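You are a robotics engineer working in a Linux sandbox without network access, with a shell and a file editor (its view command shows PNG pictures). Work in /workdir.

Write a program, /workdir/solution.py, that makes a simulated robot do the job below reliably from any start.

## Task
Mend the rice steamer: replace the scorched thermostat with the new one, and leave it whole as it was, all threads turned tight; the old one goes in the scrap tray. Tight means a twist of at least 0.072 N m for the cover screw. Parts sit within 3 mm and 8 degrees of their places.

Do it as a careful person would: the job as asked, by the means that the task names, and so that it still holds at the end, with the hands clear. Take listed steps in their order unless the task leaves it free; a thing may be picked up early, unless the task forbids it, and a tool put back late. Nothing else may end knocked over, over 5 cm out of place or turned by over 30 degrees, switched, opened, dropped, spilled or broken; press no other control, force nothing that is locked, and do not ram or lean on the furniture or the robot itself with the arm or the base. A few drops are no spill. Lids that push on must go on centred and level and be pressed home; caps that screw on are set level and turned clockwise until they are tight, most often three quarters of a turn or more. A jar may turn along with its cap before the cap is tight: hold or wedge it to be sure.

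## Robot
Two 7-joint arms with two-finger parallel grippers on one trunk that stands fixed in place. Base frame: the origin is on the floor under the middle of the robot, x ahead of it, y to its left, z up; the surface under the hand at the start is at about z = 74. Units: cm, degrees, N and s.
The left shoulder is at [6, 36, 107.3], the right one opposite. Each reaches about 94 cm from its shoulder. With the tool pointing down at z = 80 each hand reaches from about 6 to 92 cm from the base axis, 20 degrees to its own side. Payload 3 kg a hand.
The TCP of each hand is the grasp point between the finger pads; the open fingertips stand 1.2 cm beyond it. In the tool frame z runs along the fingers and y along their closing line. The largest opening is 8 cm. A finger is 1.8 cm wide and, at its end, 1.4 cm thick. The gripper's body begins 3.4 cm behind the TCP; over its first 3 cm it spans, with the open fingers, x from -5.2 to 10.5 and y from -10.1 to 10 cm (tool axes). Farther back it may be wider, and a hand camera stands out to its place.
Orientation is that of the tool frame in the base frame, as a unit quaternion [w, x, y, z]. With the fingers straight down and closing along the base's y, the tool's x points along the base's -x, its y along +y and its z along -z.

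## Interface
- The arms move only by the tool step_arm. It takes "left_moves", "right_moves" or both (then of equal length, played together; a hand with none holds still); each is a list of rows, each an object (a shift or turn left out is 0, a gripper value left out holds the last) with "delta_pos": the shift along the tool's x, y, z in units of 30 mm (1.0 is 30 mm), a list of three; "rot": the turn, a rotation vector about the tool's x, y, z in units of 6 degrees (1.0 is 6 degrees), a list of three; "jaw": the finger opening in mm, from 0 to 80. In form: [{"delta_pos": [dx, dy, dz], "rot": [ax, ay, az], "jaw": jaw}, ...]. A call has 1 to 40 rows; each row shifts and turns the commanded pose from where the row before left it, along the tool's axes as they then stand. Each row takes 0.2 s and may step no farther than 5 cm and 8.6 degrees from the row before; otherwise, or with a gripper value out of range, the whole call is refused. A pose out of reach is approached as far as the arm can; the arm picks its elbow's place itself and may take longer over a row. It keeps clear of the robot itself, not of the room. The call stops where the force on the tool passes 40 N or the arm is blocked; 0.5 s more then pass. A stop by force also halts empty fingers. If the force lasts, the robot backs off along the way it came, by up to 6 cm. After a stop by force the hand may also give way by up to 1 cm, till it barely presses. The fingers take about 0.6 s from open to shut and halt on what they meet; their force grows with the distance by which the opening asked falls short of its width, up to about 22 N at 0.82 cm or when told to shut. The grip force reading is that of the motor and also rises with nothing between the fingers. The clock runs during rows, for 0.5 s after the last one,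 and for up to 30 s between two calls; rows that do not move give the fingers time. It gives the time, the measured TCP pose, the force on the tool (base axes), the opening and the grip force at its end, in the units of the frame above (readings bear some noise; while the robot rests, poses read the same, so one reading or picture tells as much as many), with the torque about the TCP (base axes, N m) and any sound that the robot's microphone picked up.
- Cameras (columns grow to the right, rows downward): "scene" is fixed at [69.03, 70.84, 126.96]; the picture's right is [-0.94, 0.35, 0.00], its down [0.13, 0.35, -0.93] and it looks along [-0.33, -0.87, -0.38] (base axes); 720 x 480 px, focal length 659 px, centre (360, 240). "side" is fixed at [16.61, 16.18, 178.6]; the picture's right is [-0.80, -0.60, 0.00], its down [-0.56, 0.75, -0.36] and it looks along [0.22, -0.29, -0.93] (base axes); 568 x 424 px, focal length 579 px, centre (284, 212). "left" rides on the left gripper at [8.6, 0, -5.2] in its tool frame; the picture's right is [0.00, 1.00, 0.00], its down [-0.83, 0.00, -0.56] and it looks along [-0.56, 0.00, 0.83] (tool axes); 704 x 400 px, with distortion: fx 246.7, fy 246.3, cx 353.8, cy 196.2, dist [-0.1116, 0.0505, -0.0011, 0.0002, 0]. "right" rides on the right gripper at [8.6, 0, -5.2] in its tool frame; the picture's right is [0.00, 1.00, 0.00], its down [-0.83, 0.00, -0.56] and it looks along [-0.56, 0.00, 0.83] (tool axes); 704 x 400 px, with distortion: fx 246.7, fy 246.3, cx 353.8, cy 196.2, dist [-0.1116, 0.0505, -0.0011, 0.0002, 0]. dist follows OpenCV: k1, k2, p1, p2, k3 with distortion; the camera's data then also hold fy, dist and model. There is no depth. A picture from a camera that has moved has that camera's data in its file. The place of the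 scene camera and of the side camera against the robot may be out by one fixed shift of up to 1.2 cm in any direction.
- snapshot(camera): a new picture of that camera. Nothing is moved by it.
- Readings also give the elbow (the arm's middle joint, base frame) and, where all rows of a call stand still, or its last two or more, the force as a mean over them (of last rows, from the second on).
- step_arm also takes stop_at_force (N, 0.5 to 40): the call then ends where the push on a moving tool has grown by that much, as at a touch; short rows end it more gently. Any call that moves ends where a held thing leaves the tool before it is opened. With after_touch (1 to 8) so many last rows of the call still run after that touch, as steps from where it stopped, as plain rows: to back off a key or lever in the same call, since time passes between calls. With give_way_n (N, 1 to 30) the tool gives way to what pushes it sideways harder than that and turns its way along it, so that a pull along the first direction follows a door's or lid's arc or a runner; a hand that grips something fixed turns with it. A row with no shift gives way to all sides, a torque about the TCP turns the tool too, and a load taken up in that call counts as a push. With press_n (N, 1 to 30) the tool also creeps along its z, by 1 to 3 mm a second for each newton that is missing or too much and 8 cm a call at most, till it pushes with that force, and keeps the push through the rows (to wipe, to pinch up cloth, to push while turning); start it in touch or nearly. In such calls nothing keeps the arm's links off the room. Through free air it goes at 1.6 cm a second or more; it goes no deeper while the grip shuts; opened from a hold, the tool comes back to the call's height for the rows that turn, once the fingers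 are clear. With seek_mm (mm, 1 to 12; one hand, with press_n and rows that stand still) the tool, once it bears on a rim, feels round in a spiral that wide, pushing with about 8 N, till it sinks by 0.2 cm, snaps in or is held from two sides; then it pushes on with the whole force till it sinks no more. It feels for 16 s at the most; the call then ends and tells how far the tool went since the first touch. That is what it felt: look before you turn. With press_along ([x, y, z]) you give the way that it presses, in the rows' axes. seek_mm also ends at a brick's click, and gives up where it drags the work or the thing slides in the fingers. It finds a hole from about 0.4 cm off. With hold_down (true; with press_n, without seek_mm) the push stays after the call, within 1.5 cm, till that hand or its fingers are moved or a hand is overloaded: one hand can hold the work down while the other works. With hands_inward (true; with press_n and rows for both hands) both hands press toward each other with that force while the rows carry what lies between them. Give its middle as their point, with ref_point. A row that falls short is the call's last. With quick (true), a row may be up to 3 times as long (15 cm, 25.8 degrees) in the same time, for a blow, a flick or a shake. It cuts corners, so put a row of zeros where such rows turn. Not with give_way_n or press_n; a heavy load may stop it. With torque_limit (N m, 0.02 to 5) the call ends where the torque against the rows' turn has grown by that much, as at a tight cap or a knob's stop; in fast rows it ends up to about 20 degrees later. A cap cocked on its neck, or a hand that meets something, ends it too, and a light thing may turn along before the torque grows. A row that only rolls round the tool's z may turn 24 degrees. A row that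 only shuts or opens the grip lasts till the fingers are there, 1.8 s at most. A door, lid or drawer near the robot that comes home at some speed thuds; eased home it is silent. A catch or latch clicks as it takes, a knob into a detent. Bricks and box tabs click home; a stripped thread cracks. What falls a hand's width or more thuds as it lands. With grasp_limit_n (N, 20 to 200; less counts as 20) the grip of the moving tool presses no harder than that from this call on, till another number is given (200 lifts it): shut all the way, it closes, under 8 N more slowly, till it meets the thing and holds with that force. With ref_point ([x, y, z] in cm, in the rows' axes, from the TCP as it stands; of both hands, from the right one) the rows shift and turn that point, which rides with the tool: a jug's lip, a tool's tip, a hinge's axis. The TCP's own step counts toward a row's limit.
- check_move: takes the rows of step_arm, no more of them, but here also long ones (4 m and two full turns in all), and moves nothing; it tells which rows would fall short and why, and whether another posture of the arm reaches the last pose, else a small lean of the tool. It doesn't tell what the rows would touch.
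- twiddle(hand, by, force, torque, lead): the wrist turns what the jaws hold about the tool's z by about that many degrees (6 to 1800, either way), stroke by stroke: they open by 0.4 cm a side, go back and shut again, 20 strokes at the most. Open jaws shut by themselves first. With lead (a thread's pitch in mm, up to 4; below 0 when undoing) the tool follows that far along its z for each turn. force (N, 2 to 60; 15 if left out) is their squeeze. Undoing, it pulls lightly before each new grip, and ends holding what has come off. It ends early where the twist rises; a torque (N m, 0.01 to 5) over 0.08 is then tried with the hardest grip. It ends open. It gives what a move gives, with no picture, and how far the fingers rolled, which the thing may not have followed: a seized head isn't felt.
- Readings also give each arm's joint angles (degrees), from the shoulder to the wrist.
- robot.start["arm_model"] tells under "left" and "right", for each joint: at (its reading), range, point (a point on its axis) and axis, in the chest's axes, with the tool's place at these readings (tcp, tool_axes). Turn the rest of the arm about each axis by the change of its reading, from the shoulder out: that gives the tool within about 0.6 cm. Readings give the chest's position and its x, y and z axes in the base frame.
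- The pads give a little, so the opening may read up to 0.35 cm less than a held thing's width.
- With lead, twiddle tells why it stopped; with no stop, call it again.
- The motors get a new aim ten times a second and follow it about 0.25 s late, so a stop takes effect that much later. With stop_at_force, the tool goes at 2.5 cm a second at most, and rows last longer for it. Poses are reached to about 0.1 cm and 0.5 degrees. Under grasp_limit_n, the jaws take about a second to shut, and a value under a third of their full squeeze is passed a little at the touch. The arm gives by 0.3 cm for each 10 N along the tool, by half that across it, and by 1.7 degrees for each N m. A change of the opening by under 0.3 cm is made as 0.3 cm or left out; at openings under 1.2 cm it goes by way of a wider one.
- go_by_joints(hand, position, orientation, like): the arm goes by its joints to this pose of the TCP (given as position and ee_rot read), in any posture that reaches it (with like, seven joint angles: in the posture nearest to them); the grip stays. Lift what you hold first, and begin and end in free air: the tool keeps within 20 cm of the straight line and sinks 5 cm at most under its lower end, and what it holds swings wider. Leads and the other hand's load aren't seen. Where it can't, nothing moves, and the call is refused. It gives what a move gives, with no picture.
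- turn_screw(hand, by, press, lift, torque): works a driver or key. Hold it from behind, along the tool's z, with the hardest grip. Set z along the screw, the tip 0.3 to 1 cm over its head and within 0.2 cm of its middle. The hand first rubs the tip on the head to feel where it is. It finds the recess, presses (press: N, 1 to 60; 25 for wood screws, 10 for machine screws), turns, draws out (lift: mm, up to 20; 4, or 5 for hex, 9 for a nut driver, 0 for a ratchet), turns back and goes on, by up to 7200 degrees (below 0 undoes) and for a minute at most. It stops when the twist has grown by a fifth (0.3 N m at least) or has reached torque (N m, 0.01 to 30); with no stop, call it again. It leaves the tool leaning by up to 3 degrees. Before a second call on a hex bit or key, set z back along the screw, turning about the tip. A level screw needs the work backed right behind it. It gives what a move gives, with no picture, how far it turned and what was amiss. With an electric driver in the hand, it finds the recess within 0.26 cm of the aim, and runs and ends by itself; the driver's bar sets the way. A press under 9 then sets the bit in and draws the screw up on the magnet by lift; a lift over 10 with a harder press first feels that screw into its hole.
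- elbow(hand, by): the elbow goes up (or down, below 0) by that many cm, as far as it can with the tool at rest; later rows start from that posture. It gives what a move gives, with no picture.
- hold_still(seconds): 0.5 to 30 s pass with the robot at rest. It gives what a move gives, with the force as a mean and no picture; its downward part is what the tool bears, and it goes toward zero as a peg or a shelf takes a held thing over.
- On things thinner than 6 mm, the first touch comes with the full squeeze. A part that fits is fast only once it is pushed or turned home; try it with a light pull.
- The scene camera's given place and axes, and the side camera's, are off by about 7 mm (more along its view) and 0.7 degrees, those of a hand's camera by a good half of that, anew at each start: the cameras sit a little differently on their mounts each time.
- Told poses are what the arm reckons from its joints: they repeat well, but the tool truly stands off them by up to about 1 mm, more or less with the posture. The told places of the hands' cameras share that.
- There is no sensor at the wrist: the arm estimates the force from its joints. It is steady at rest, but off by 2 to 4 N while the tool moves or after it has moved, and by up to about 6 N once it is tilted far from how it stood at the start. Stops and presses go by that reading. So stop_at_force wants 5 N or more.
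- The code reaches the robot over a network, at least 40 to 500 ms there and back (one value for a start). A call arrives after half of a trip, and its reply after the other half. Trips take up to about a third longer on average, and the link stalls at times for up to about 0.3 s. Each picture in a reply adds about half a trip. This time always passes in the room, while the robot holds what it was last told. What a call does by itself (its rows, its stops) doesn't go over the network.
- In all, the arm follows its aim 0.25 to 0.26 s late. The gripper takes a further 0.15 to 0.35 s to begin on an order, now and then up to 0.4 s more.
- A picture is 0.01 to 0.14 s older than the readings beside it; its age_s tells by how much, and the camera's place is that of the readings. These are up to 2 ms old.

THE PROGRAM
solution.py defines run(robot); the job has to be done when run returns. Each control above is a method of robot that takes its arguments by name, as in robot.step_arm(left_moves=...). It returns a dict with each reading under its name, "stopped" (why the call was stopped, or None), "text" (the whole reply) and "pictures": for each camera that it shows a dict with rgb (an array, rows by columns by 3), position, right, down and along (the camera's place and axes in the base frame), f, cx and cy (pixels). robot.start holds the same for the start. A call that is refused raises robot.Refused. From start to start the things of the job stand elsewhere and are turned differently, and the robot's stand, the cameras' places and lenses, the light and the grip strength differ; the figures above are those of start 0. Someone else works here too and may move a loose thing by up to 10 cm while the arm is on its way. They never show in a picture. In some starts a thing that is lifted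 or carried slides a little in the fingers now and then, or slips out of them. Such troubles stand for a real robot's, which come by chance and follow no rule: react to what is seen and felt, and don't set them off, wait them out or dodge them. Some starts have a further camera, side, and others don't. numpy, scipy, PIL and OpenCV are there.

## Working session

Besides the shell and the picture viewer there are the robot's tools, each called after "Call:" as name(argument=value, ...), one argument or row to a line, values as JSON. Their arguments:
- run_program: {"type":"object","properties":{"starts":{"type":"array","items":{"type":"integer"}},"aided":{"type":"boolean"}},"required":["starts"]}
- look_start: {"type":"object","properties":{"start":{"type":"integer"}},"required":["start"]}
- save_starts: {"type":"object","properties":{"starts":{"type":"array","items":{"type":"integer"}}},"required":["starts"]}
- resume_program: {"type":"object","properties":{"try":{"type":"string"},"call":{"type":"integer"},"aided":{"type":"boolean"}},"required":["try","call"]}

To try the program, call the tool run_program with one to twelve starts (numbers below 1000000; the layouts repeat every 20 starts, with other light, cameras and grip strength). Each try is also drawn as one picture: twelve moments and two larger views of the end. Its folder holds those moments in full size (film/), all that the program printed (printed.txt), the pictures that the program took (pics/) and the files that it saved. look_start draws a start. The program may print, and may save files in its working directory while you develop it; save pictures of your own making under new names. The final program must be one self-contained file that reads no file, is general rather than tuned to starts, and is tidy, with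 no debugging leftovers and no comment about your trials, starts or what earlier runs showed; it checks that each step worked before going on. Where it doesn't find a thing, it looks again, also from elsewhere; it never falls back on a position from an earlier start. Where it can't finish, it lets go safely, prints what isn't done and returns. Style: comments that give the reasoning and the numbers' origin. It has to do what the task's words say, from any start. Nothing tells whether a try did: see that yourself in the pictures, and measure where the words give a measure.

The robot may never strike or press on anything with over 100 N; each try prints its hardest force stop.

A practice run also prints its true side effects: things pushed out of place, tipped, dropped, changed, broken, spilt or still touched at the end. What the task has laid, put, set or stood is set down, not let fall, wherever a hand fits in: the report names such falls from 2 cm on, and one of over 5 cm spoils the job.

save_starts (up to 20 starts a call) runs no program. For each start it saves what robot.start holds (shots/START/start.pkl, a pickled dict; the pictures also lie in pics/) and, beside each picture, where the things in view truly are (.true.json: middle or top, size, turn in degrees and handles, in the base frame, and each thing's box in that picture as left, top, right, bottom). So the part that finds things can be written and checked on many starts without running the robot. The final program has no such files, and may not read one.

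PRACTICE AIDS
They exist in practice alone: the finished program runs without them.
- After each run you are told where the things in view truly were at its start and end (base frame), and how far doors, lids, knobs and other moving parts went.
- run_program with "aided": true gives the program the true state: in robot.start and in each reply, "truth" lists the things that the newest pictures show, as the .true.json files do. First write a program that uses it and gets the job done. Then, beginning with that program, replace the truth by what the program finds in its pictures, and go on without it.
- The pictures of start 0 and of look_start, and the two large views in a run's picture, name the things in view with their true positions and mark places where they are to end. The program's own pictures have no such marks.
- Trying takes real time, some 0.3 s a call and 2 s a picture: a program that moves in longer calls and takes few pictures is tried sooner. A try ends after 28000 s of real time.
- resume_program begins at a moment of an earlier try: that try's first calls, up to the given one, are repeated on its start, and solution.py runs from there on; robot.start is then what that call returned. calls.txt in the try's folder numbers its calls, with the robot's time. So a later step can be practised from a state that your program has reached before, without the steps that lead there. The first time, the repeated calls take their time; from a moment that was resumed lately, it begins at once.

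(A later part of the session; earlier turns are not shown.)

```bash
cd /workdir && sed -n 1,300p src/job.py
```

```text
# ---------------------------------------------------------------- the job
HOVER = 5.5  # from this far above a grip the camera sees the whole thing, past the fingers
SLANT = turn("y", 25) @ DOWN  # with the hand like this its camera looks almost straight down
LEVEL = (1, 1, 0, 0, 0, 5)  # how a thing on a known level may differ from where it was expected
SLIP = (0.4, 0.1, 0.4, 1, 8, 2)  # how a thing may shift between the pads: mostly along them

# The driver changes hands above the steamer, slanted so that both wrists lean to their own side.
MEETING = pose((45, 0, 31), turn("x", 45) @ down(90)) @ inv(BY_SHAFT.tool)

# The lowest corners of the gripper's body, wrist and camera, in the tool frame.
HAND = np.vstack([block((-3.2, 3.2), np.linspace(-10.1, 10.1, 9), (-3.4,)), drum(5.3, -5.0, sides=12),
                  block((7.0, 10.5), (-2.5, 2.5), (-3.4,))])

# Shifts and turns of the tool with which a part feels for its seat. The fits leave about 1 mm of
# play, and the part's place in the fingers is least certain along the tool's x.
FEELERS = [nudge(np.array([x, y, 0, 0, 0, yaw])) for x, y, yaw in (
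    (0, 0, 0), (0.14, 0, 0), (-0.14, 0, 0), (0, 0.14, 0), (0, -0.14, 0), (0.28, 0, 0), (-0.28, 0, 0),
    (0, 0, 0.8), (0, 0, -0.8))]


# The height over the cover at which the driver's tip sits in a screw that is home, or free.
HOME, FREE = 0.08, 0.52


class Screw:
    """One of the cover's captive screws, and what the driver has felt of it."""

    def __init__(self, place):
        self.place, self.level, self.strokes = place, HOME, 0
        self.shift = np.zeros(3)  # from where its cross is seen to where it was found

    @property
    def press(self):
        return 8.0 if self.level < 0.35 else 6.0  # once free, it wobbles


class Stuck(Mishap):
    """The cover is still held fast."""


def persist(step, *args):
    """Every step starts from what the hands hold and see, so it can simply be begun again."""
    for _ in range(3):
        try:
            return step(*args)
        except Mishap as mishap:
            print(f"Trying again: {mishap}.")
    return step(*args)


class Job:
    def __init__(self, robot):
        self.left, self.right = Arm(robot, "left"), Arm(robot, "right")
        self.steamer = Thing("steamer", STEAMER, 180, 0.48)
        self.cover = Thing("cover", COVER, 180, 0.45, BY_KNOB, pose(1.3 * UP), pose(0.3 * UP))
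        self.lever = Thing("lever", LEVER, 360, 0.55, BY_RIB, seat=pose((-3.3, 0, -1.6)))
        self.spring = Thing("spring", SPRING, ROUND, 0.5, BY_COILS, seat=pose(-2.8 * UP))
        self.old = Thing("old thermostat", OLD, ROUND, 0.4, BY_BODY, pose(0.4 * UP), pose(-4.6 * UP))
        self.new = Thing("new thermostat", NEW, ROUND, 0.55, BY_BODY, seat=pose(-4.6 * UP))
        self.driver = Thing("screwdriver", DRIVER, 360, 0.5, BY_SHAFT, pose(0.75 * UP, turn("y", 7)))
        self.tray = Thing("scrap tray", TRAY, 180, 0.45)
        self.battens = Thing("cover rest", BATTENS, 180, 0.65)
        self.screws = [Screw(place) for place in SCREWS]
        self.site = None  # the spot on the board under the steamer's middle
        self.driver_place = None  # where the driver was taken from

    # ------------------------------------------------------------ finding things
    def spot(self, arm, thing, radius):
        """One picture: is the thing where it was last seen, or within the radius of there?"""
        view = arm.look()
        if arm.load:
            view.hide(arm.load.shape, view.tool @ arm.hold)
        give = np.multiply(LEVEL, [1, 1, 1, 1, 1, thing.period != ROUND])
        if thing is self.cover:
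            give = (1, 1, 0.7, 3, 3, 5)  # it may lie half off its rest
        T, support = refit(view, thing.shape, thing.T, give, thing.sure)
        if support < 0.85:
            # With pins in its holes the lever looks the same either way round.
            half = min(thing.period // 2, 90 if self.inside(thing) else 180)
            yaws = [0] if thing.period == ROUND else range(-half, half, 5)
            fits = (fit([view], thing.shape, guess, give)[:2] for guess in search(view, thing.shape, thing.T, radius, yaws))
            other, better = max(fits, key=lambda result: result[1])
            if better > support + 0.05:
                T, support = other, better
        if support >= thing.sure:
            thing.T = T
        return support >= thing.sure

    def find(self, arm, thing, radius=13.0):
        """Looks from where the hand is and then, if need be, from other places."""
        if self.spot(arm, thing, radius):
            return
        for shift in ((6, 0), (9, -9), (9, 9), (15, 0)):
            arm.travel(pose(at(thing.p[:2] + shift, 28), SLANT), height=HIGH)
            if self.spot(arm, thing, radius + 5):
                return
        raise Trouble(f"the {thing.name} cannot be found")

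    def hover(self, arm, thing, plan):
        """Goes over plan(), a tool pose that depends on where the thing is, until a look from
        there agrees. Things may have been moved while the hand was on its way."""
        self.make_way(arm)
        for _ in range(4):
            over = raised(plan(), HOVER)
            arm.travel(over)
            self.find(arm, thing)
            if near(over, raised(plan(), HOVER), 1.0, 20.0):
                if not near(arm.T, over, 1.0, 20.0):
                    arm.travel(over)
                return plan()
        raise Mishap(f"the {thing.name} is not seen twice in the same place")

    def inside(self, thing):
        return thing.seat is not None and self.steamer.T is not None and norm((thing.p - self.steamer.p)[:2]) < 9.0

    def resting(self, thing):
        """The thing's pose once it has come to rest below where it was last seen."""
        base = pose((RIM + thing.seat[2, 3]) * UP) if self.inside(thing) else thing.rest
        return pose(at(thing.p, 0), turn("z", heading(thing.T[:3, 0]))) @ base

    # ------------------------------------------------------------ finding room
    def make_way(self, arm):
        (self.left if arm is self.right else self.right).park()

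    def room(self, points, but):
        """The least distance from the points to anything that stands on the board, but one."""
        clouds = [carry(self.steamer.T, cloud) for cloud in BULK]
        clouds += [carry(thing.T, thing.cloud) for thing in (self.cover, self.lever, self.new, self.driver, self.tray)
                   if thing is not but and thing.T is not None and thing.p[2] < 5.0]
        # The leaflet stands behind the board's far edge and leans away from it.
        gaps = [np.min(self.site[0] + 15.0 + 0.45 * points[:, 2] - points[:, 0])]
        for cloud in clouds:
            hull, top = cv2.convexHull(cloud[:, :2].astype(np.float32)), cloud[:, 2].max()
            gaps += [max(-cv2.pointPolygonTest(hull, (x, y), True), z - top) for x, y, z in points]
        return min(gaps)

    def roomiest(self, goals, thing):
        """Of these tool poses, the least turned one that leaves the hand 1.5 cm all round."""
        reach = thing.grip.jaw / 2 + 1.4
        hand = np.vstack([HAND, block((-0.9, 0.9), (-reach, reach), (1.2,))])
        return max(goals, key=lambda T: min(self.room(carry(T, hand), thing), 1.5) - abs(heading(-T[:3, 0])) / 200)

    def free_spot(self, arm):
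        """The tool pose that puts the load on the emptiest part of the arm's half of the board."""
        side = 1 if arm is self.left else -1
        points = np.vstack([HAND, carry(arm.hold, arm.load.cloud[::8])])
        goals = [pose(self.site + (x, side * y, 0)) @ arm.load.rest @ inv(arm.hold)
                 for x in range(-11, 8, 2) for y in range(16, 33, 2)]
        return max(goals, key=lambda T: min(self.room(carry(T, points), arm.load), 3.0) + abs(T[1, 3] - self.site[1]) / 10)

    # ------------------------------------------------------------ taking and putting
    def pick(self, arm, thing):
        if arm.load is thing:
            return
        self.make_way(arm)
        arm.jaws(thing.grip.jaw)
        thing.T = self.resting(thing)
        goal = self.hover(arm, thing, lambda: self.roomiest(
            [T @ thing.grip.tool for T in spins(thing.T, thing.grip.step)], thing))
        self.lift(arm, thing, goal)

    def lift(self, arm, thing, goal):
        """Grips the thing and eases it up. A cover that is still screwed on would lift the steamer."""
        arm.grasp(thing, thing.grip, goal)
        start, force = arm.T, min(arm.read("wrist_force")[2], 1.0)  # more is the fingertips resting
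        arm.play(arm.line_rows(start, raised(start, 0.8), 0.3) + STILL)
        # Two rough gauges of the pull: the arm's own estimate, and its sag of 0.03 cm a newton.
        pull = (force - arm.read("wrist_force")[2] + (start[2, 3] + 0.8 - arm.p[2]) / 0.03) / 2
        if thing is self.cover and pull > 4.5:
            arm.move(start, 0.3)
            arm.release(HOVER)
            raise Stuck("the cover does not come free")
        arm.move(raised(start, 3.0), 1.0)

    def set_down(self, arm, goal):
        """Lowers the load by touch, from 2.5 cm up: one that has swung in the fingers hangs low."""
        self.make_way(arm)
        arm.travel(raised(goal, 2.5))
        for _ in range(3):
            if not arm.touch(raised(goal, -1.5)):
                raise Mishap(f"there is nothing under the {arm.load.name}")
            if arm.p[2] < goal[2, 3] + 0.4:
                break
        thing = arm.load
        arm.release(HOVER)
        thing.T = self.resting(thing)

    def set_aside(self, arm):
        """Puts the load down on the board, from where it can be gripped afresh."""
        if arm.load is self.cover:
            goal = self.roomiest([T @ self.cover.rest @ inv(arm.hold) for T in spins(self.battens.T, 180)], self.cover)
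        elif arm.load is self.driver:
            goal = self.driver_place @ inv(arm.hold)
        else:
            goal = self.free_spot(arm)
        self.set_down(arm, goal)

    def check_hold(self, arm, doubt):
        """Looks how the load sits in the fingers. Changes under `doubt` are the fit's own noise."""
        view, thing = arm.look(), arm.load
        T, support = refit(view, moved(thing.shape, arm.hold), view.tool, SLIP)
        hold = inv(view.tool) @ T @ arm.hold
        if support < 0.45 or lean(hold[:3, 2]) > 5.0:
            self.set_aside(arm)
            raise Mishap(f"the {thing.name} has swung in the fingers")
        if np.abs(carry(hold, thing.cloud) - carry(arm.hold, thing.cloud)).max() > doubt:
            arm.hold = hold

    def seat_goal(self, thing, hold):
        return self.roomiest([T @ inv(hold) for T in spins(self.steamer.T @ thing.seat, thing.period)], thing)

    def feel_in(self, arm):
        """Lowers the load into its seat. On a pin or a rim it stands 0.7 cm high or more; it goes
        slowly, because each hard touch there would tilt it in the fingers."""
        seat = self.seat_goal(arm.load, arm.hold)
        arm.move(raised(seat, 2.5))
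        for feeler in FEELERS:
            goal = seat @ feeler
            arm.move(raised(goal, 1.3), 0.5)
            arm.settle(raised(goal, 1.3))
            if arm.touch(raised(goal, -0.5), 0.08) and arm.p[2] < goal[2, 3] + 0.35:
                return True
        return False

    def seat(self, arm):
        thing = arm.load
        if not self.feel_in(arm):
            self.set_aside(arm)
            raise Mishap(f"the {thing.name} does not go into its seat")
        arm.release(HOVER)
        view, placed = arm.look(), self.resting(thing)
        thing.T, support, _ = fit([view], thing.shape, placed, (0.3, 0.3, 0, 0, 0, 2))
        if support < 0.3 or not near(thing.T, placed, 0.35, 4.0):
            raise Mishap(f"the {thing.name} has not stayed in its seat")

    # ------------------------------------------------------------ the driver
    def hand_over(self, giver, taker, grip):
        """The driver lies flat but must be held from behind, so it goes by way of both hands."""
        giver.travel(MEETING @ inv(giver.hold), height=HIGH)
        taker.travel(MEETING @ grip.tool @ pose(-7.5 * UP), grip.jaw, HIGH)
        T, support = refit(taker.look(), moved(DRIVER, giver.hold), giver.T, SLIP)
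        if support < 0.5:
            taker.park()
            if giver is self.right:
                self.set_aside(giver)
            raise Mishap("the screwdriver is not seen in the other hand")
        self.driver.T = T @ giver.hold
        taker.grasp(self.driver, grip, self.driver.T @ grip.tool)
        giver.release(8.0)
        giver.park()

    def fetch_driver(self):
        if self.left.load is self.driver:
            return
        self.pick(self.right, self.driver)
        if self.driver_place is None:
            self.driver_place = self.driver.T
        self.hand_over(self.right, self.left, BY_HANDLE)

    def return_driver(self):
        if self.left.load is self.driver:
            self.hand_over(self.left, self.right, BY_SHAFT)
        self.pick(self.right, self.driver)
        self.set_aside(self.right)
        self.find(self.right, self.driver)
        if not near(self.driver.T, self.driver_place, 2.0, 15.0):
            raise Mishap("the screwdriver has rolled off its place")
        self.driver_place = None

    def over_screw(self, point, tip, height):
        """The upright tool pose that sets the tip this high over a point of the cover."""
        return raised(pose(carry(self.cover.T, point), down(self.left.yaw)) @ pose(-tip), height)

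    def gauge_driver(self, place):
        """Measures the driver in the left hand. Its black tip shows only against the light
        board, and how far it sticks out is felt on the cover, next to the screw."""
        left = self.left
        left.travel(pose(self.site + (-3, 14, HIGH), DOWN), height=HIGH)
        view = left.look()
        T, support = refit(view, moved(DRIVER, left.hold), view.tool, (0.4, 0.1, 0.4, 1, 8, 0))
        left.hold = inv(view.tool) @ T @ left.hold
        if support < 0.5 or lean(left.hold[:3, 0]) > 6.0:
            self.return_driver()
            raise Mishap("the screwdriver sits askew in the fingers")
        self.find(left, self.cover)
        self.cover.T = self.resting(self.cover)
        left.travel(self.over_screw(0.8 * place, left.hold[:3, 3], 1.5), height=HIGH)
        if not left.touch(raised(left.T, -2.5)):
            raise Mishap("the screwdriver's tip did not meet the cover")
        left.hold[2, 3] = left.p[2] - self.cover.p[2]
        left.hold = inv(view.tool) @ fit([view], DRIVER, view.tool @ left.hold, (0, 0.3, 0.3, 0, 3, 3))[0]
        left.move(self.over_screw(0.8 * place, left.hold[:3, 3], 1.3))
        left.move(self.over_screw(place, left.hold[:3, 3], 1.3))

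    def set_tip(self, screw, shift):
        """Presses the tip on the screw, aiming by one picture of both the driver and the cover:
        the one settles in the fingers and the other creeps with the steamer. Returns the tip."""
        left, view = self.left, self.left.look()
```

```bash
cd /workdir && sed -n 300,570p src/job.py
```

```text
        left, view = self.left, self.left.look()
        T, held, _ = fit([view], DRIVER, view.tool @ left.hold, (0, 0.1, 0.1, 0, 1, 1), 5.0)
        view.hide(DRIVER, T)
        cover, seen = refit(view, COVER, self.cover.T, LEVEL)
        if min(held, seen) < 0.4:
            left.move(raised(left.T, 2.0))
            raise Mishap("the screwdriver or the cover has shifted")
        self.cover.T, tip = cover, carry(inv(view.tool), T[:3, 3])
        goal = self.over_screw(screw.place + shift, tip, screw.level + 0.55)
        left.move(goal)
        left.settle(goal, 1)
        left.play([{}] * 5, press_n=screw.press)
        return tip

    def level(self, screw, tip):
        """The pressed tip's height over the cover."""
        level = carry(self.left.T, tip)[2] - self.cover.p[2]
        if level < 0.05 and screw.level > 0.25:
            self.left.move(raised(self.left.T, 2.0))
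            raise Mishap("the tip has slid off the screw")
        return level

    def enter(self, screw):
        """Finds the mouth of the cross, where the tip stands 0.1 cm over its level. The mouth is
        0.2 cm in radius and the aim may be out by as much. A tip that misses stands on the head,
        0.3 cm over its level, and is tried again all round."""
        for shift in (screw.shift, *drum(0.2, 0.0, sides=6)[[0, 3, 1, 4, 2, 5]]):
            tip = self.set_tip(screw, shift)
            if self.level(screw, tip) < screw.level + 0.2:
                screw.shift = (screw.shift + shift) / 2
                return tip
            self.left.move(raised(self.left.T, 0.7))
        return self.set_tip(screw, screw.shift)

    def stroke(self, screw, sense, limit):
        """Three quarters of a turn; sense 1 tightens. The wrist winds back by whole quarters, so
        that the tip meets the cross in step, and the first quarter is slow, to let it drop in.
        The driver can swing between the pads, so the hand first moves over till it is upright.
        Returns the tip, and whether the twist passed the limit."""
        left = self.left
        back = 90.0 * ((abs(left.roll_room()[sense < 0]) + 5.0) // 90.0)
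        left.play(left.roll_rows(-sense * back) + STILL)
        tip = self.enter(screw)
        rest = min(abs(left.roll_room()[sense > 0]), 273.0) - 90.0
        rows = [{"delta_pos": [tip[0] / 6, 0, 0]}] * 2
        rows += left.roll_rows(sense * 90.0, 9.1) + left.roll_rows(sense * rest, 17.0)
        tip[0] = 0.0
        stopped = left.play(rows, press_n=screw.press, torque_limit=limit, ref_point=tip.tolist())
        # A stroke lifts the head by 0.06 cm; much more means that the tip has ridden out.
        screw.level = min(self.level(screw, tip), screw.level + 0.1)
        return tip, stopped

    def draw_out(self, sense):
        """Eases the tip off the flanks, where it would cling, and lifts it by 1 cm."""
        self.left.play(self.left.roll_rows(-sense * 3.0) + [{}, {"delta_pos": [0, 0, -1 / 3]}])

    def begin_screw(self, screw, sense):
        self.fetch_driver()
        self.gauge_driver(screw.place)
        screw.shift = np.zeros(3)
        self.left.play(self.left.roll_rows(self.left.roll_room()[sense < 0]))

    def undo(self, screw, strokes=9):
        """The thread is under six turns long, or eight strokes; the ninth is to spare."""
        self.begin_screw(screw, -1)
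        for _ in range(14):
            _, stopped = self.stroke(screw, -1, 0.45)
            self.draw_out(-1)
            screw.strokes += not stopped
            if screw.strokes >= strokes and screw.level > FREE - 0.14:
                break

    def twist(self, **pressing):
        """The twist reading after a small step clockwise."""
        self.left.play(self.left.roll_rows(6.0) + STILL, **pressing)
        return self.left.read("torque")[2]

    def feels_tight(self, tip):
        """Turns on in small steps till the twist reads 0.4 N m, and draws out. That is short of
        the 0.7 at which the steamer turns along. The reading strays by up to 0.35 with the
        posture, so the last steps are repeated in the air: the difference must be twice 0.072."""
        left, gap, twists = self.left, self.left.gap, [0.0] * 3
        for _ in range(15):
            twists = twists[1:] + [self.twist(press_n=8.0, ref_point=tip.tolist())]
            # A weak grip gives first: the square handle then begins to prise the fingers open.
            prised, risen = left.gap > gap + 0.08, np.mean(twists) > 0.4
            if prised or risen or left.roll_room()[1] < 0:
                break
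        self.draw_out(1)
        if prised or not risen:
            return prised
        left.play(left.roll_rows(-15.0))
        return np.mean(twists) - np.mean([self.twist() for _ in range(3)]) > 2 * 0.072

    def tighten(self, screw):
        self.begin_screw(screw, 1)
        for _ in range(16):
            tip, stopped = self.stroke(screw, 1, 0.35)
            if not stopped:
                self.draw_out(1)
            elif self.feels_tight(tip):
                if screw.level < HOME + 0.17:
                    return
                self.undo(screw, screw.strokes + 3)
                raise Mishap("a screw binds before it is home")
        raise Mishap("a screw does not come tight")

    # ------------------------------------------------------------ the steps
    def find_steamer(self):
        self.left.park()
        self.right.travel(pose((43, -6, 35), SLANT), height=HIGH)
        self.cover.T = pose((52, 5, RIM + 0.3))  # the search starts in the middle of the hands' reach
        self.find(self.right, self.cover, 25.0)
        self.steamer.T = self.cover.T @ inv(self.cover.seat)

    def calibrate(self, arm):
        """Feels the height of the cover's knob, then finds how the hand's camera truly sits: only
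        the right mount makes views of the cover from all sides agree."""
        self.make_way(arm)
        arm.jaws(0.0)
        self.cover.T = self.resting(self.cover)
        knob = RIM + 0.3 + KNOB + 1.1  # the fingertips reach 1.2 past the TCP, and give a little
        goal = self.hover(arm, self.cover, lambda: pose(at(self.cover.p, knob), DOWN))
        if not arm.touch(raised(goal, -3.0)):
            raise Mishap("the fingers did not meet the cover's knob")
        arm.floor += arm.p[2] - knob
        sign, views = 1 if arm is self.right else -1, []
        for yaw, z, aside in ((0, 22, 0), (0, 28, -9), (90, 28, 8), (90, 22, 0), (180, 22, 0), (180, 28, 9)):
            arm.travel(pose(at(self.cover.p, z), down(sign * yaw)) @ pose((0, sign * aside, 0)), 8.0)
            views.append(arm.look())
        T = self.resting(self.cover)
        for reach in (40.0, 25.0, 12.0):  # a mount 1 cm out puts opposite views 40 px apart
            T = fit(views, COVER[:1], T, (1, 1, 0, 0, 0, 0), reach, [0.5] * 6)[0]
        T, support, mount = fit(views, COVER, T, (1, 1, 0, 0, 0, 3), 4.0, [0.5] * 6)
        arm.travel(pose(at(self.cover.p, HIGH), DOWN))
        if support < 0.6:
            raise Mishap("the views of the cover do not agree")
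        self.cover.T, self.steamer.T, arm.mount = T, T @ inv(self.cover.seat), mount

    def survey(self, arm, *things):
        """Finds the things on the arm's own half of the board."""
        self.site = at(self.steamer.p, 0)
        half = self.site + (-3, 20 if arm is self.left else -20, 0)
        arm.travel(pose(half + (6, 0, 28), SLANT))
        for thing in things:
            thing.T = pose(half) @ thing.rest
            self.find(arm, thing, 20.0)

    def take_off_cover(self):
        try:
            self.pick(self.left, self.cover)
        except Stuck:
            for screw in self.screws:
                persist(self.undo, screw, screw.strokes + 3)
            persist(self.return_driver)
            raise
        if self.cover.p[2] > RIM:
            self.steamer.T = self.resting(self.cover) @ inv(self.cover.seat)
        self.set_aside(self.left)
        self.find(self.left, self.cover)
        for thing in (self.lever, self.old):
            thing.T = self.steamer.T @ thing.seat

    def take_out_lever(self):
        self.pick(self.right, self.lever)
        self.set_aside(self.right)
        self.find(self.right, self.lever)

    def take_out_spring(self):
        """The spring is too fine to see, but sits round the thermostat's collar. It would roll
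        off the board, so the left hand keeps it."""
        left, spring = self.left, self.spring
        self.make_way(left)
        left.jaws(BY_COILS.jaw)
        goal = self.hover(left, self.steamer, lambda: self.seat_goal(spring, inv(BY_COILS.tool)))
        spring.T = goal @ inv(BY_COILS.tool)
        self.lift(left, spring, goal)

    def scrap_old(self):
        right, old = self.right, self.old
        self.pick(right, old)
        goal = self.hover(right, self.tray, lambda: self.roomiest(
            [T @ inv(right.hold) for T in spins(self.tray.T @ old.rest, ROUND)], old))
        self.set_down(right, goal)
        self.find(right, old)
        if norm((old.p - self.tray.p)[:2]) > 3.5:
            raise Mishap("the old thermostat is not in the tray")

    def put_in(self, thing):
        right = self.right
        self.pick(right, thing)
        self.hover(right, self.steamer, lambda: self.seat_goal(thing, right.hold))
        if thing is self.lever:
            self.check_hold(right, 0.3)
        self.seat(right)

    def put_back_spring(self):
        left, spring = self.left, self.spring
        if left.load is not spring:
            self.take_out_spring()
        self.hover(left, self.steamer, lambda: self.seat_goal(spring, left.hold))
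        self.feel_in(left)
        left.release(3.0)
        # A second pinch, across the first, centres it round the collar and shows that it stands.
        spring.T = self.steamer.T @ spring.seat
        goal = spring.T @ pose(R=turn("z", -90)) @ BY_COILS.tool
        left.travel(raised(goal, HOVER))
        left.grasp(spring, BY_COILS, goal)
        left.release(HOVER)

    def put_back_cover(self):
        """The cover hides the steamer from the hand that carries it, so that is measured first."""
        left, cover = self.left, self.cover
        if left.load is not cover:
            self.hover(left, self.steamer, lambda: self.steamer.T @ cover.seat @ BY_KNOB.tool)
            self.pick(left, cover)
        left.travel(raised(self.seat_goal(cover, left.hold), HOVER))
        self.check_hold(left, 0.0)
        self.seat(left)
        for screw in self.screws:
            screw.level = FREE

    def clear_hands(self):
        """Puts down whatever is still held, and takes both hands away."""
        for arm in (self.left, self.right):
            try:
                if arm.load is self.driver:
                    self.return_driver()
                elif arm.load:
                    self.set_aside(arm)
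                arm.park()
            except (Trouble, arm.robot.Refused) as trouble:
                print(f"The {arm.side} hand is not clear: {trouble}.")


def run(robot):
    job = Job(robot)
    steps = [("find the steamer", job.find_steamer),
             ("gauge the left camera", job.calibrate, job.left),
             ("find the cover's rest", job.survey, job.left, job.battens),
             ("gauge the right camera", job.calibrate, job.right),
             ("find the tool and the parts", job.survey, job.right, job.driver, job.tray, job.new),
             ("undo the first screw", job.undo, job.screws[0]),
             ("undo the second screw", job.undo, job.screws[1]),
             ("lay the screwdriver down", job.return_driver),
             ("take off the cover", job.take_off_cover),
             ("take out the lever", job.take_out_lever),
             ("take out the spring", job.take_out_spring),
             ("put the old thermostat in the tray", job.scrap_old),
             ("seat the new thermostat", job.put_in, job.new),
             ("put back the spring", job.put_back_spring),
             ("put back the lever", job.put_in, job.lever),
             ("put back the cover", job.put_back_cover),
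             ("tighten the first screw", job.tighten, job.screws[0]),
             ("tighten the second screw", job.tighten, job.screws[1]),
             ("put back the screwdriver", job.return_driver)]
    try:
        while steps:
            persist(*steps[0][1:])
            steps.pop(0)
        print("The steamer is mended.")
    except (Trouble, robot.Refused) as trouble:
        print(f"Stopped: {trouble}. Not done: {'; '.join(step[0] for step in steps)}.")
    job.clear_hands()
```

```bash
cd /workdir && cat dev/brief.py dev/e2.py dev/mkstate.py dev/sub.py dev/final.py dev/turns.py; ls dev; ls runs | tail -30
```

```text
import sys,glob,re,numpy as np
run=sys.argv[1]
for d in sorted(glob.glob('/workdir/runs/%s_start*'%run),key=lambda s:int(s.split('start')[1])):
    try: L=open(d+'/log.txt').read().split('\n')
    except Exception: continue
    print('==',d.split('/')[-1],[l for l in L if ' END ' in l])
    q={}
    for l in L:
        m=re.search(r'SPOT (.*?) \[.*moved ([\d.]+) \[(.*?)\]',l)
        if m:
            v=max(map(float,m[3].split(','))); q[m[1]]=min(q.get(m[1],1),v)
            if float(m[2])>1.3 and int(l[:5])>115: print('  MOVED',l[:110])
        m=re.search(r'FIT \S*?(\w+) \[.* q ([\d.]+)',l)
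        if m and not (m[1]=='calibrate' and float(m[2])<0.3): q['f_'+m[1]]=min(q.get('f_'+m[1],1),float(m[2]))
        if 'LEANT' in l or 'MISS' in l or ('PRINT' in l and 'mended' not in l) or 'EXTRA' in l or 'UNWIND' in l or '40 N' in l or 'Error' in l: print('  ',l[:170])
    print('  q',' '.join('%s %.2f'%(k[:8],v) for k,v in q.items()))
    if len(sys.argv)>2:
        o=''
        for l in L:
            if 'STEP undo' in l or 'STEP tighten' in l: o+=' |'
            if 'DEPTH' in l: o+=' %d'%round(100*float(l.split()[-1]))
            if 'ENTER' in l and float(l.split()[-1])-float(l.split()[-3])>=0.2: o+=' x'
        print('  d',o)
        print('  tipx max %.2f'%max([abs(float(re.search(r'tip \[ ?(\S+)',l)[1])) for l in L if 'AIM' in l] or [0]),'touches',sum('feel_in/touch' in l for l in L),'tight',sum('twist n' in l for l in L),'elbow y r %d l %d'%tuple(max([abs(int(re.search(r' E\[ *\S+ +(\S+)',l)[1])) for l in L if l[10:12]==k+' ' and ' E[' in l] or [0]) for k in 'rl'))
import sys; sys.path.insert(0,'/workdir/dev')
from pk import *
for f in ('head','see','things','arm','job'): exec(open('/workdir/src/%s.py'%f).read())
np.set_printoptions(precision=2,suppress=True,linewidth=200)
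def get(run,s,pat):
    D=[loadpk(f) for f in sorted(glob.glob('/workdir/runs/%s_start%d/%s.pkl'%(run,s,pat)))]
    for d in D: d['v']=View(d['pic'],d['tool'],d['seat'],d['mount'],d['gap'])
    return D
def draw(v,thing,T,scale=2,crop=None,reach=2.5,mask=False,centre=None):
    im=cv2.resize(np.clip(v.rgb,0,255).astype(np.uint8),None,fx=scale,fy=scale,interpolation=cv2.INTER_CUBIC)
    if mask:
        m=cv2.resize(v.clear,None,fx=scale,fy=scale,interpolation=cv2.INTER_NEAREST); im[m==0]=im[m==0]*[1,0.6,1]
    P=np.zeros((0,2))
    if thing is not None:
        pts,n,uv,trust,w=v.edges(thing,T,reach); P=v.pixels(carry(T,pts)) if len(pts) else P
        for a,b,t in zip(P,uv,trust):
            ok=t>0.5 and np.linalg.norm(a-b)<1
            q=np.round((a+0.5)*scale-0.5).astype(int); cv2.circle(im,tuple(map(int,q)),1 if scale>2 else 0,(0,255,255) if ok else (255,0,255),-1)
    if crop:
        c=(v.pixels(centre) if centre is not None else v.pixels(T[:3,3]) if not len(P) else (P.min(0)+P.max(0))/2)*scale; w,h=crop
        im=cv2.getRectSubPix(im,(int(w*scale),int(h*scale)),(float(round(c[0])),float(round(c[1]))))
    return im
def top(v,c,half,cell,grid=1):
    g,im,ok=v.from_above(np.array(c,float),half,cell); im=np.clip(im,0,255).astype(np.uint8)[::-1].copy(); n=im.shape[0]
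    if grid:
        for x in np.arange(-int(half/grid)*grid,half,grid):
            for y in np.arange(-int(half/grid)*grid,half,grid):
                cv2.circle(im,(int(round((x+half)/cell)),n-1-int(round((y+half)/cell))),2 if abs(x)<1e-6 or abs(y)<1e-6 else 1,(0,255,255),-1)
    return im
import pickle
MOUNTS=pickle.load(open('/workdir/dev/mounts.pkl','rb'))
def old(s,pat,floor=75.2):
    D=views(s,pat,'022')
    for d in D:
        pic=d['pic']; tool=pose(d['p']-floor*UP,d['R']); lens=pose(pic['position']-floor*UP,np.column_stack([pic[k] for k in('right','down','along')]))
        d['tool']=tool; d['seat']=inv(tool)@lens; d['mount']=np.array(MOUNTS[s,d['side'][0]][0]); d['v']=View(pic,tool,d['seat'],d['mount'],d['gap'])
    return D
# usage: mkstate.py RUN START PKLPREFIX  -> dev/st.py (restores the job's state for a resumed try)
import sys,glob,pickle,numpy as np
run,s,pre=sys.argv[1],int(sys.argv[2]),sys.argv[3]
F=sorted(glob.glob('/workdir/runs/%s_start%d/v*.pkl'%(run,s))); k=[i for i,f in enumerate(F) if '/'+pre in f][0]
D=[pickle.load(open(f,'rb')) for f in F[:k+1]]
arms={}
for d in D: arms[d['side']]={a:(d[a].tolist() if isinstance(d[a],np.ndarray) else d[a] if d[a] is None or isinstance(d[a],str) else float(d[a])) for a in('seat','mount','floor','hold','load')}
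things={k:(None if T is None else T.tolist()) for k,T in D[-1]['things'].items()}
site=[d['things']['steamer'] for d in D if 'survey' in str(F[D.index(d)] if 0 else '') or d['things']['steamer'] is not None][0][:3,3].tolist()
model=pickle.load(open('/workdir/shots/%d/start.pkl'%(s%20),'rb'))['arm_model']
open('/workdir/dev/st.py','w').write('''
_ST=%r
def _init(self, robot, side):
    self.robot, self.side, self.reply = robot, side, robot.start
    model = _ST['model'][side]
    self.wrist_range = np.array(model["range"][6], float) + [12, -12]
    self.wrist_sense = np.sign(np.dot(model["axis"][6], model["tool_axes"][2]))
    self.shoulder = np.array(model["point"][0][:2])
    a=_ST['arms'][side]; self.floor=a['floor']; self.seat=np.array(a['seat']); self.mount=np.array(a['mount'])
    self.load = self.held_by = None; self.hold=None if a['hold'] is None else np.array(a['hold'])
Arm.__init__=_init
def restore(robot, other_load=False):
    job=Job(robot); _S['job']=job
    for k,T in _ST['things'].items(): getattr(job,k).T=None if T is None else np.array(T)
    job.site=at(_ST['site'],0)
    for arm in (job.left,job.right):
        arm.reply=robot.step_arm(**{arm.side+'_moves':[{}]})
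        n=_ST['arms'][arm.side]['load']
        if n and (arm.side==_ST['last'] or other_load):
            arm.load=[t for t in vars(job).values() if isinstance(t,Thing) and t.name==n][0]
            arm.held_by=BY_HANDLE if n=='screwdriver' and arm.side=='left' else arm.load.grip
    return job
'''%dict(arms=arms,things=things,site=site,model=model,last=D[-1]['side']))
def sub(f,a,b):
    f='/workdir/'+f; s=open(f).read(); assert s.count(a)==1,(f,a,s.count(a)); open(f,'w').write(s.replace(a,b))
import sys,glob,pickle,numpy as np
for d in sorted(glob.glob('/workdir/runs/%s_start*'%sys.argv[1]),key=lambda s:int(s.split('start')[1])):
    F=sorted(glob.glob(d+'/v*_l_put-back-cover_spot.pkl'))
    if not F: print(d[-8:],'-'); continue
    tr=[t for t in pickle.load(open(F[0],'rb'))['truth'] or [] if 'centre' in t]
    o=d[-8:]
    S=[t for t in tr if 'upturned' in t['name']]
    c=[t for t in tr if 'new th' in t['name']]
    for k in ('upturned','new th','spring','lever'):
        for t in tr:
            if k in t['name']: o+=' | %s %s y%s t%s'%(k[:3],t['centre'],t['yaw'] if k in('upturned','lever') else '',t['tilt'])
    print(o)
import sys,glob,re,numpy as np
run=sys.argv[1]
for d in sorted(glob.glob('/workdir/runs/%s_start*'%run),key=lambda s:int(s.split('start')[1])):
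    o=d.split('start')[1]; last={}; key=None
    for l in open(d+'/log.txt'):
        if 'STEP undo' in l or 'STEP tighten' in l: o+='\n   '+l.split()[2][0]+('1' if '-7.6' not in l else '2')+':'; i=0 if '-7.6' not in l else 1; sg=1 if 'undo' in l else -1
        if re.search(r'/stroke n|twist n',l) and 'screw' in l:
            S=re.findall(r'screw \[([-\d.]+), ([-\d.]+), ([-\d.]+)\] y([-\d.]+) t(\d+)',l); S=sorted([list(map(float,s)) for s in S if float(s[2])<92],key=lambda s:-s[1])
            if len(S)<2: o+=' ?'; continue
            if '/stroke n' in l: o+=' %d%s'%((sg*(S[i][3]-last.get(i,-90))+20)%360-20,'!' if 'STOP' in l else '')
            last={0:S[0][3],1:S[1][3]}
    print(o.replace('\n   ',' |'))
brief.py
calall.py
cam.py
crop.py
e2.py
eng.py
final.py
hooks.py
lib0.py
mkstate.py
mont.py
mounts.pkl
pk.py
skel.py
st.py
sub.py
t1.py
t_bat.py
t_fine.py
t_hand.py
t_over.py
turns.py
x1.py
x2.py
x3.py
x4.py
029_start116
029_start117
029_start118
029_start119
030_start111
031_start120
031_start121
031_start122
031_start123
031_start124
031_start125
031_start126
031_start127
031_start128
031_start129
031_start130
031_start131
032_start126
033_start132
033_start133
033_start134
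033_start135
033_start136
033_start137
033_start138
033_start139
033_start142
033_start146
033_start148
033_start149
```

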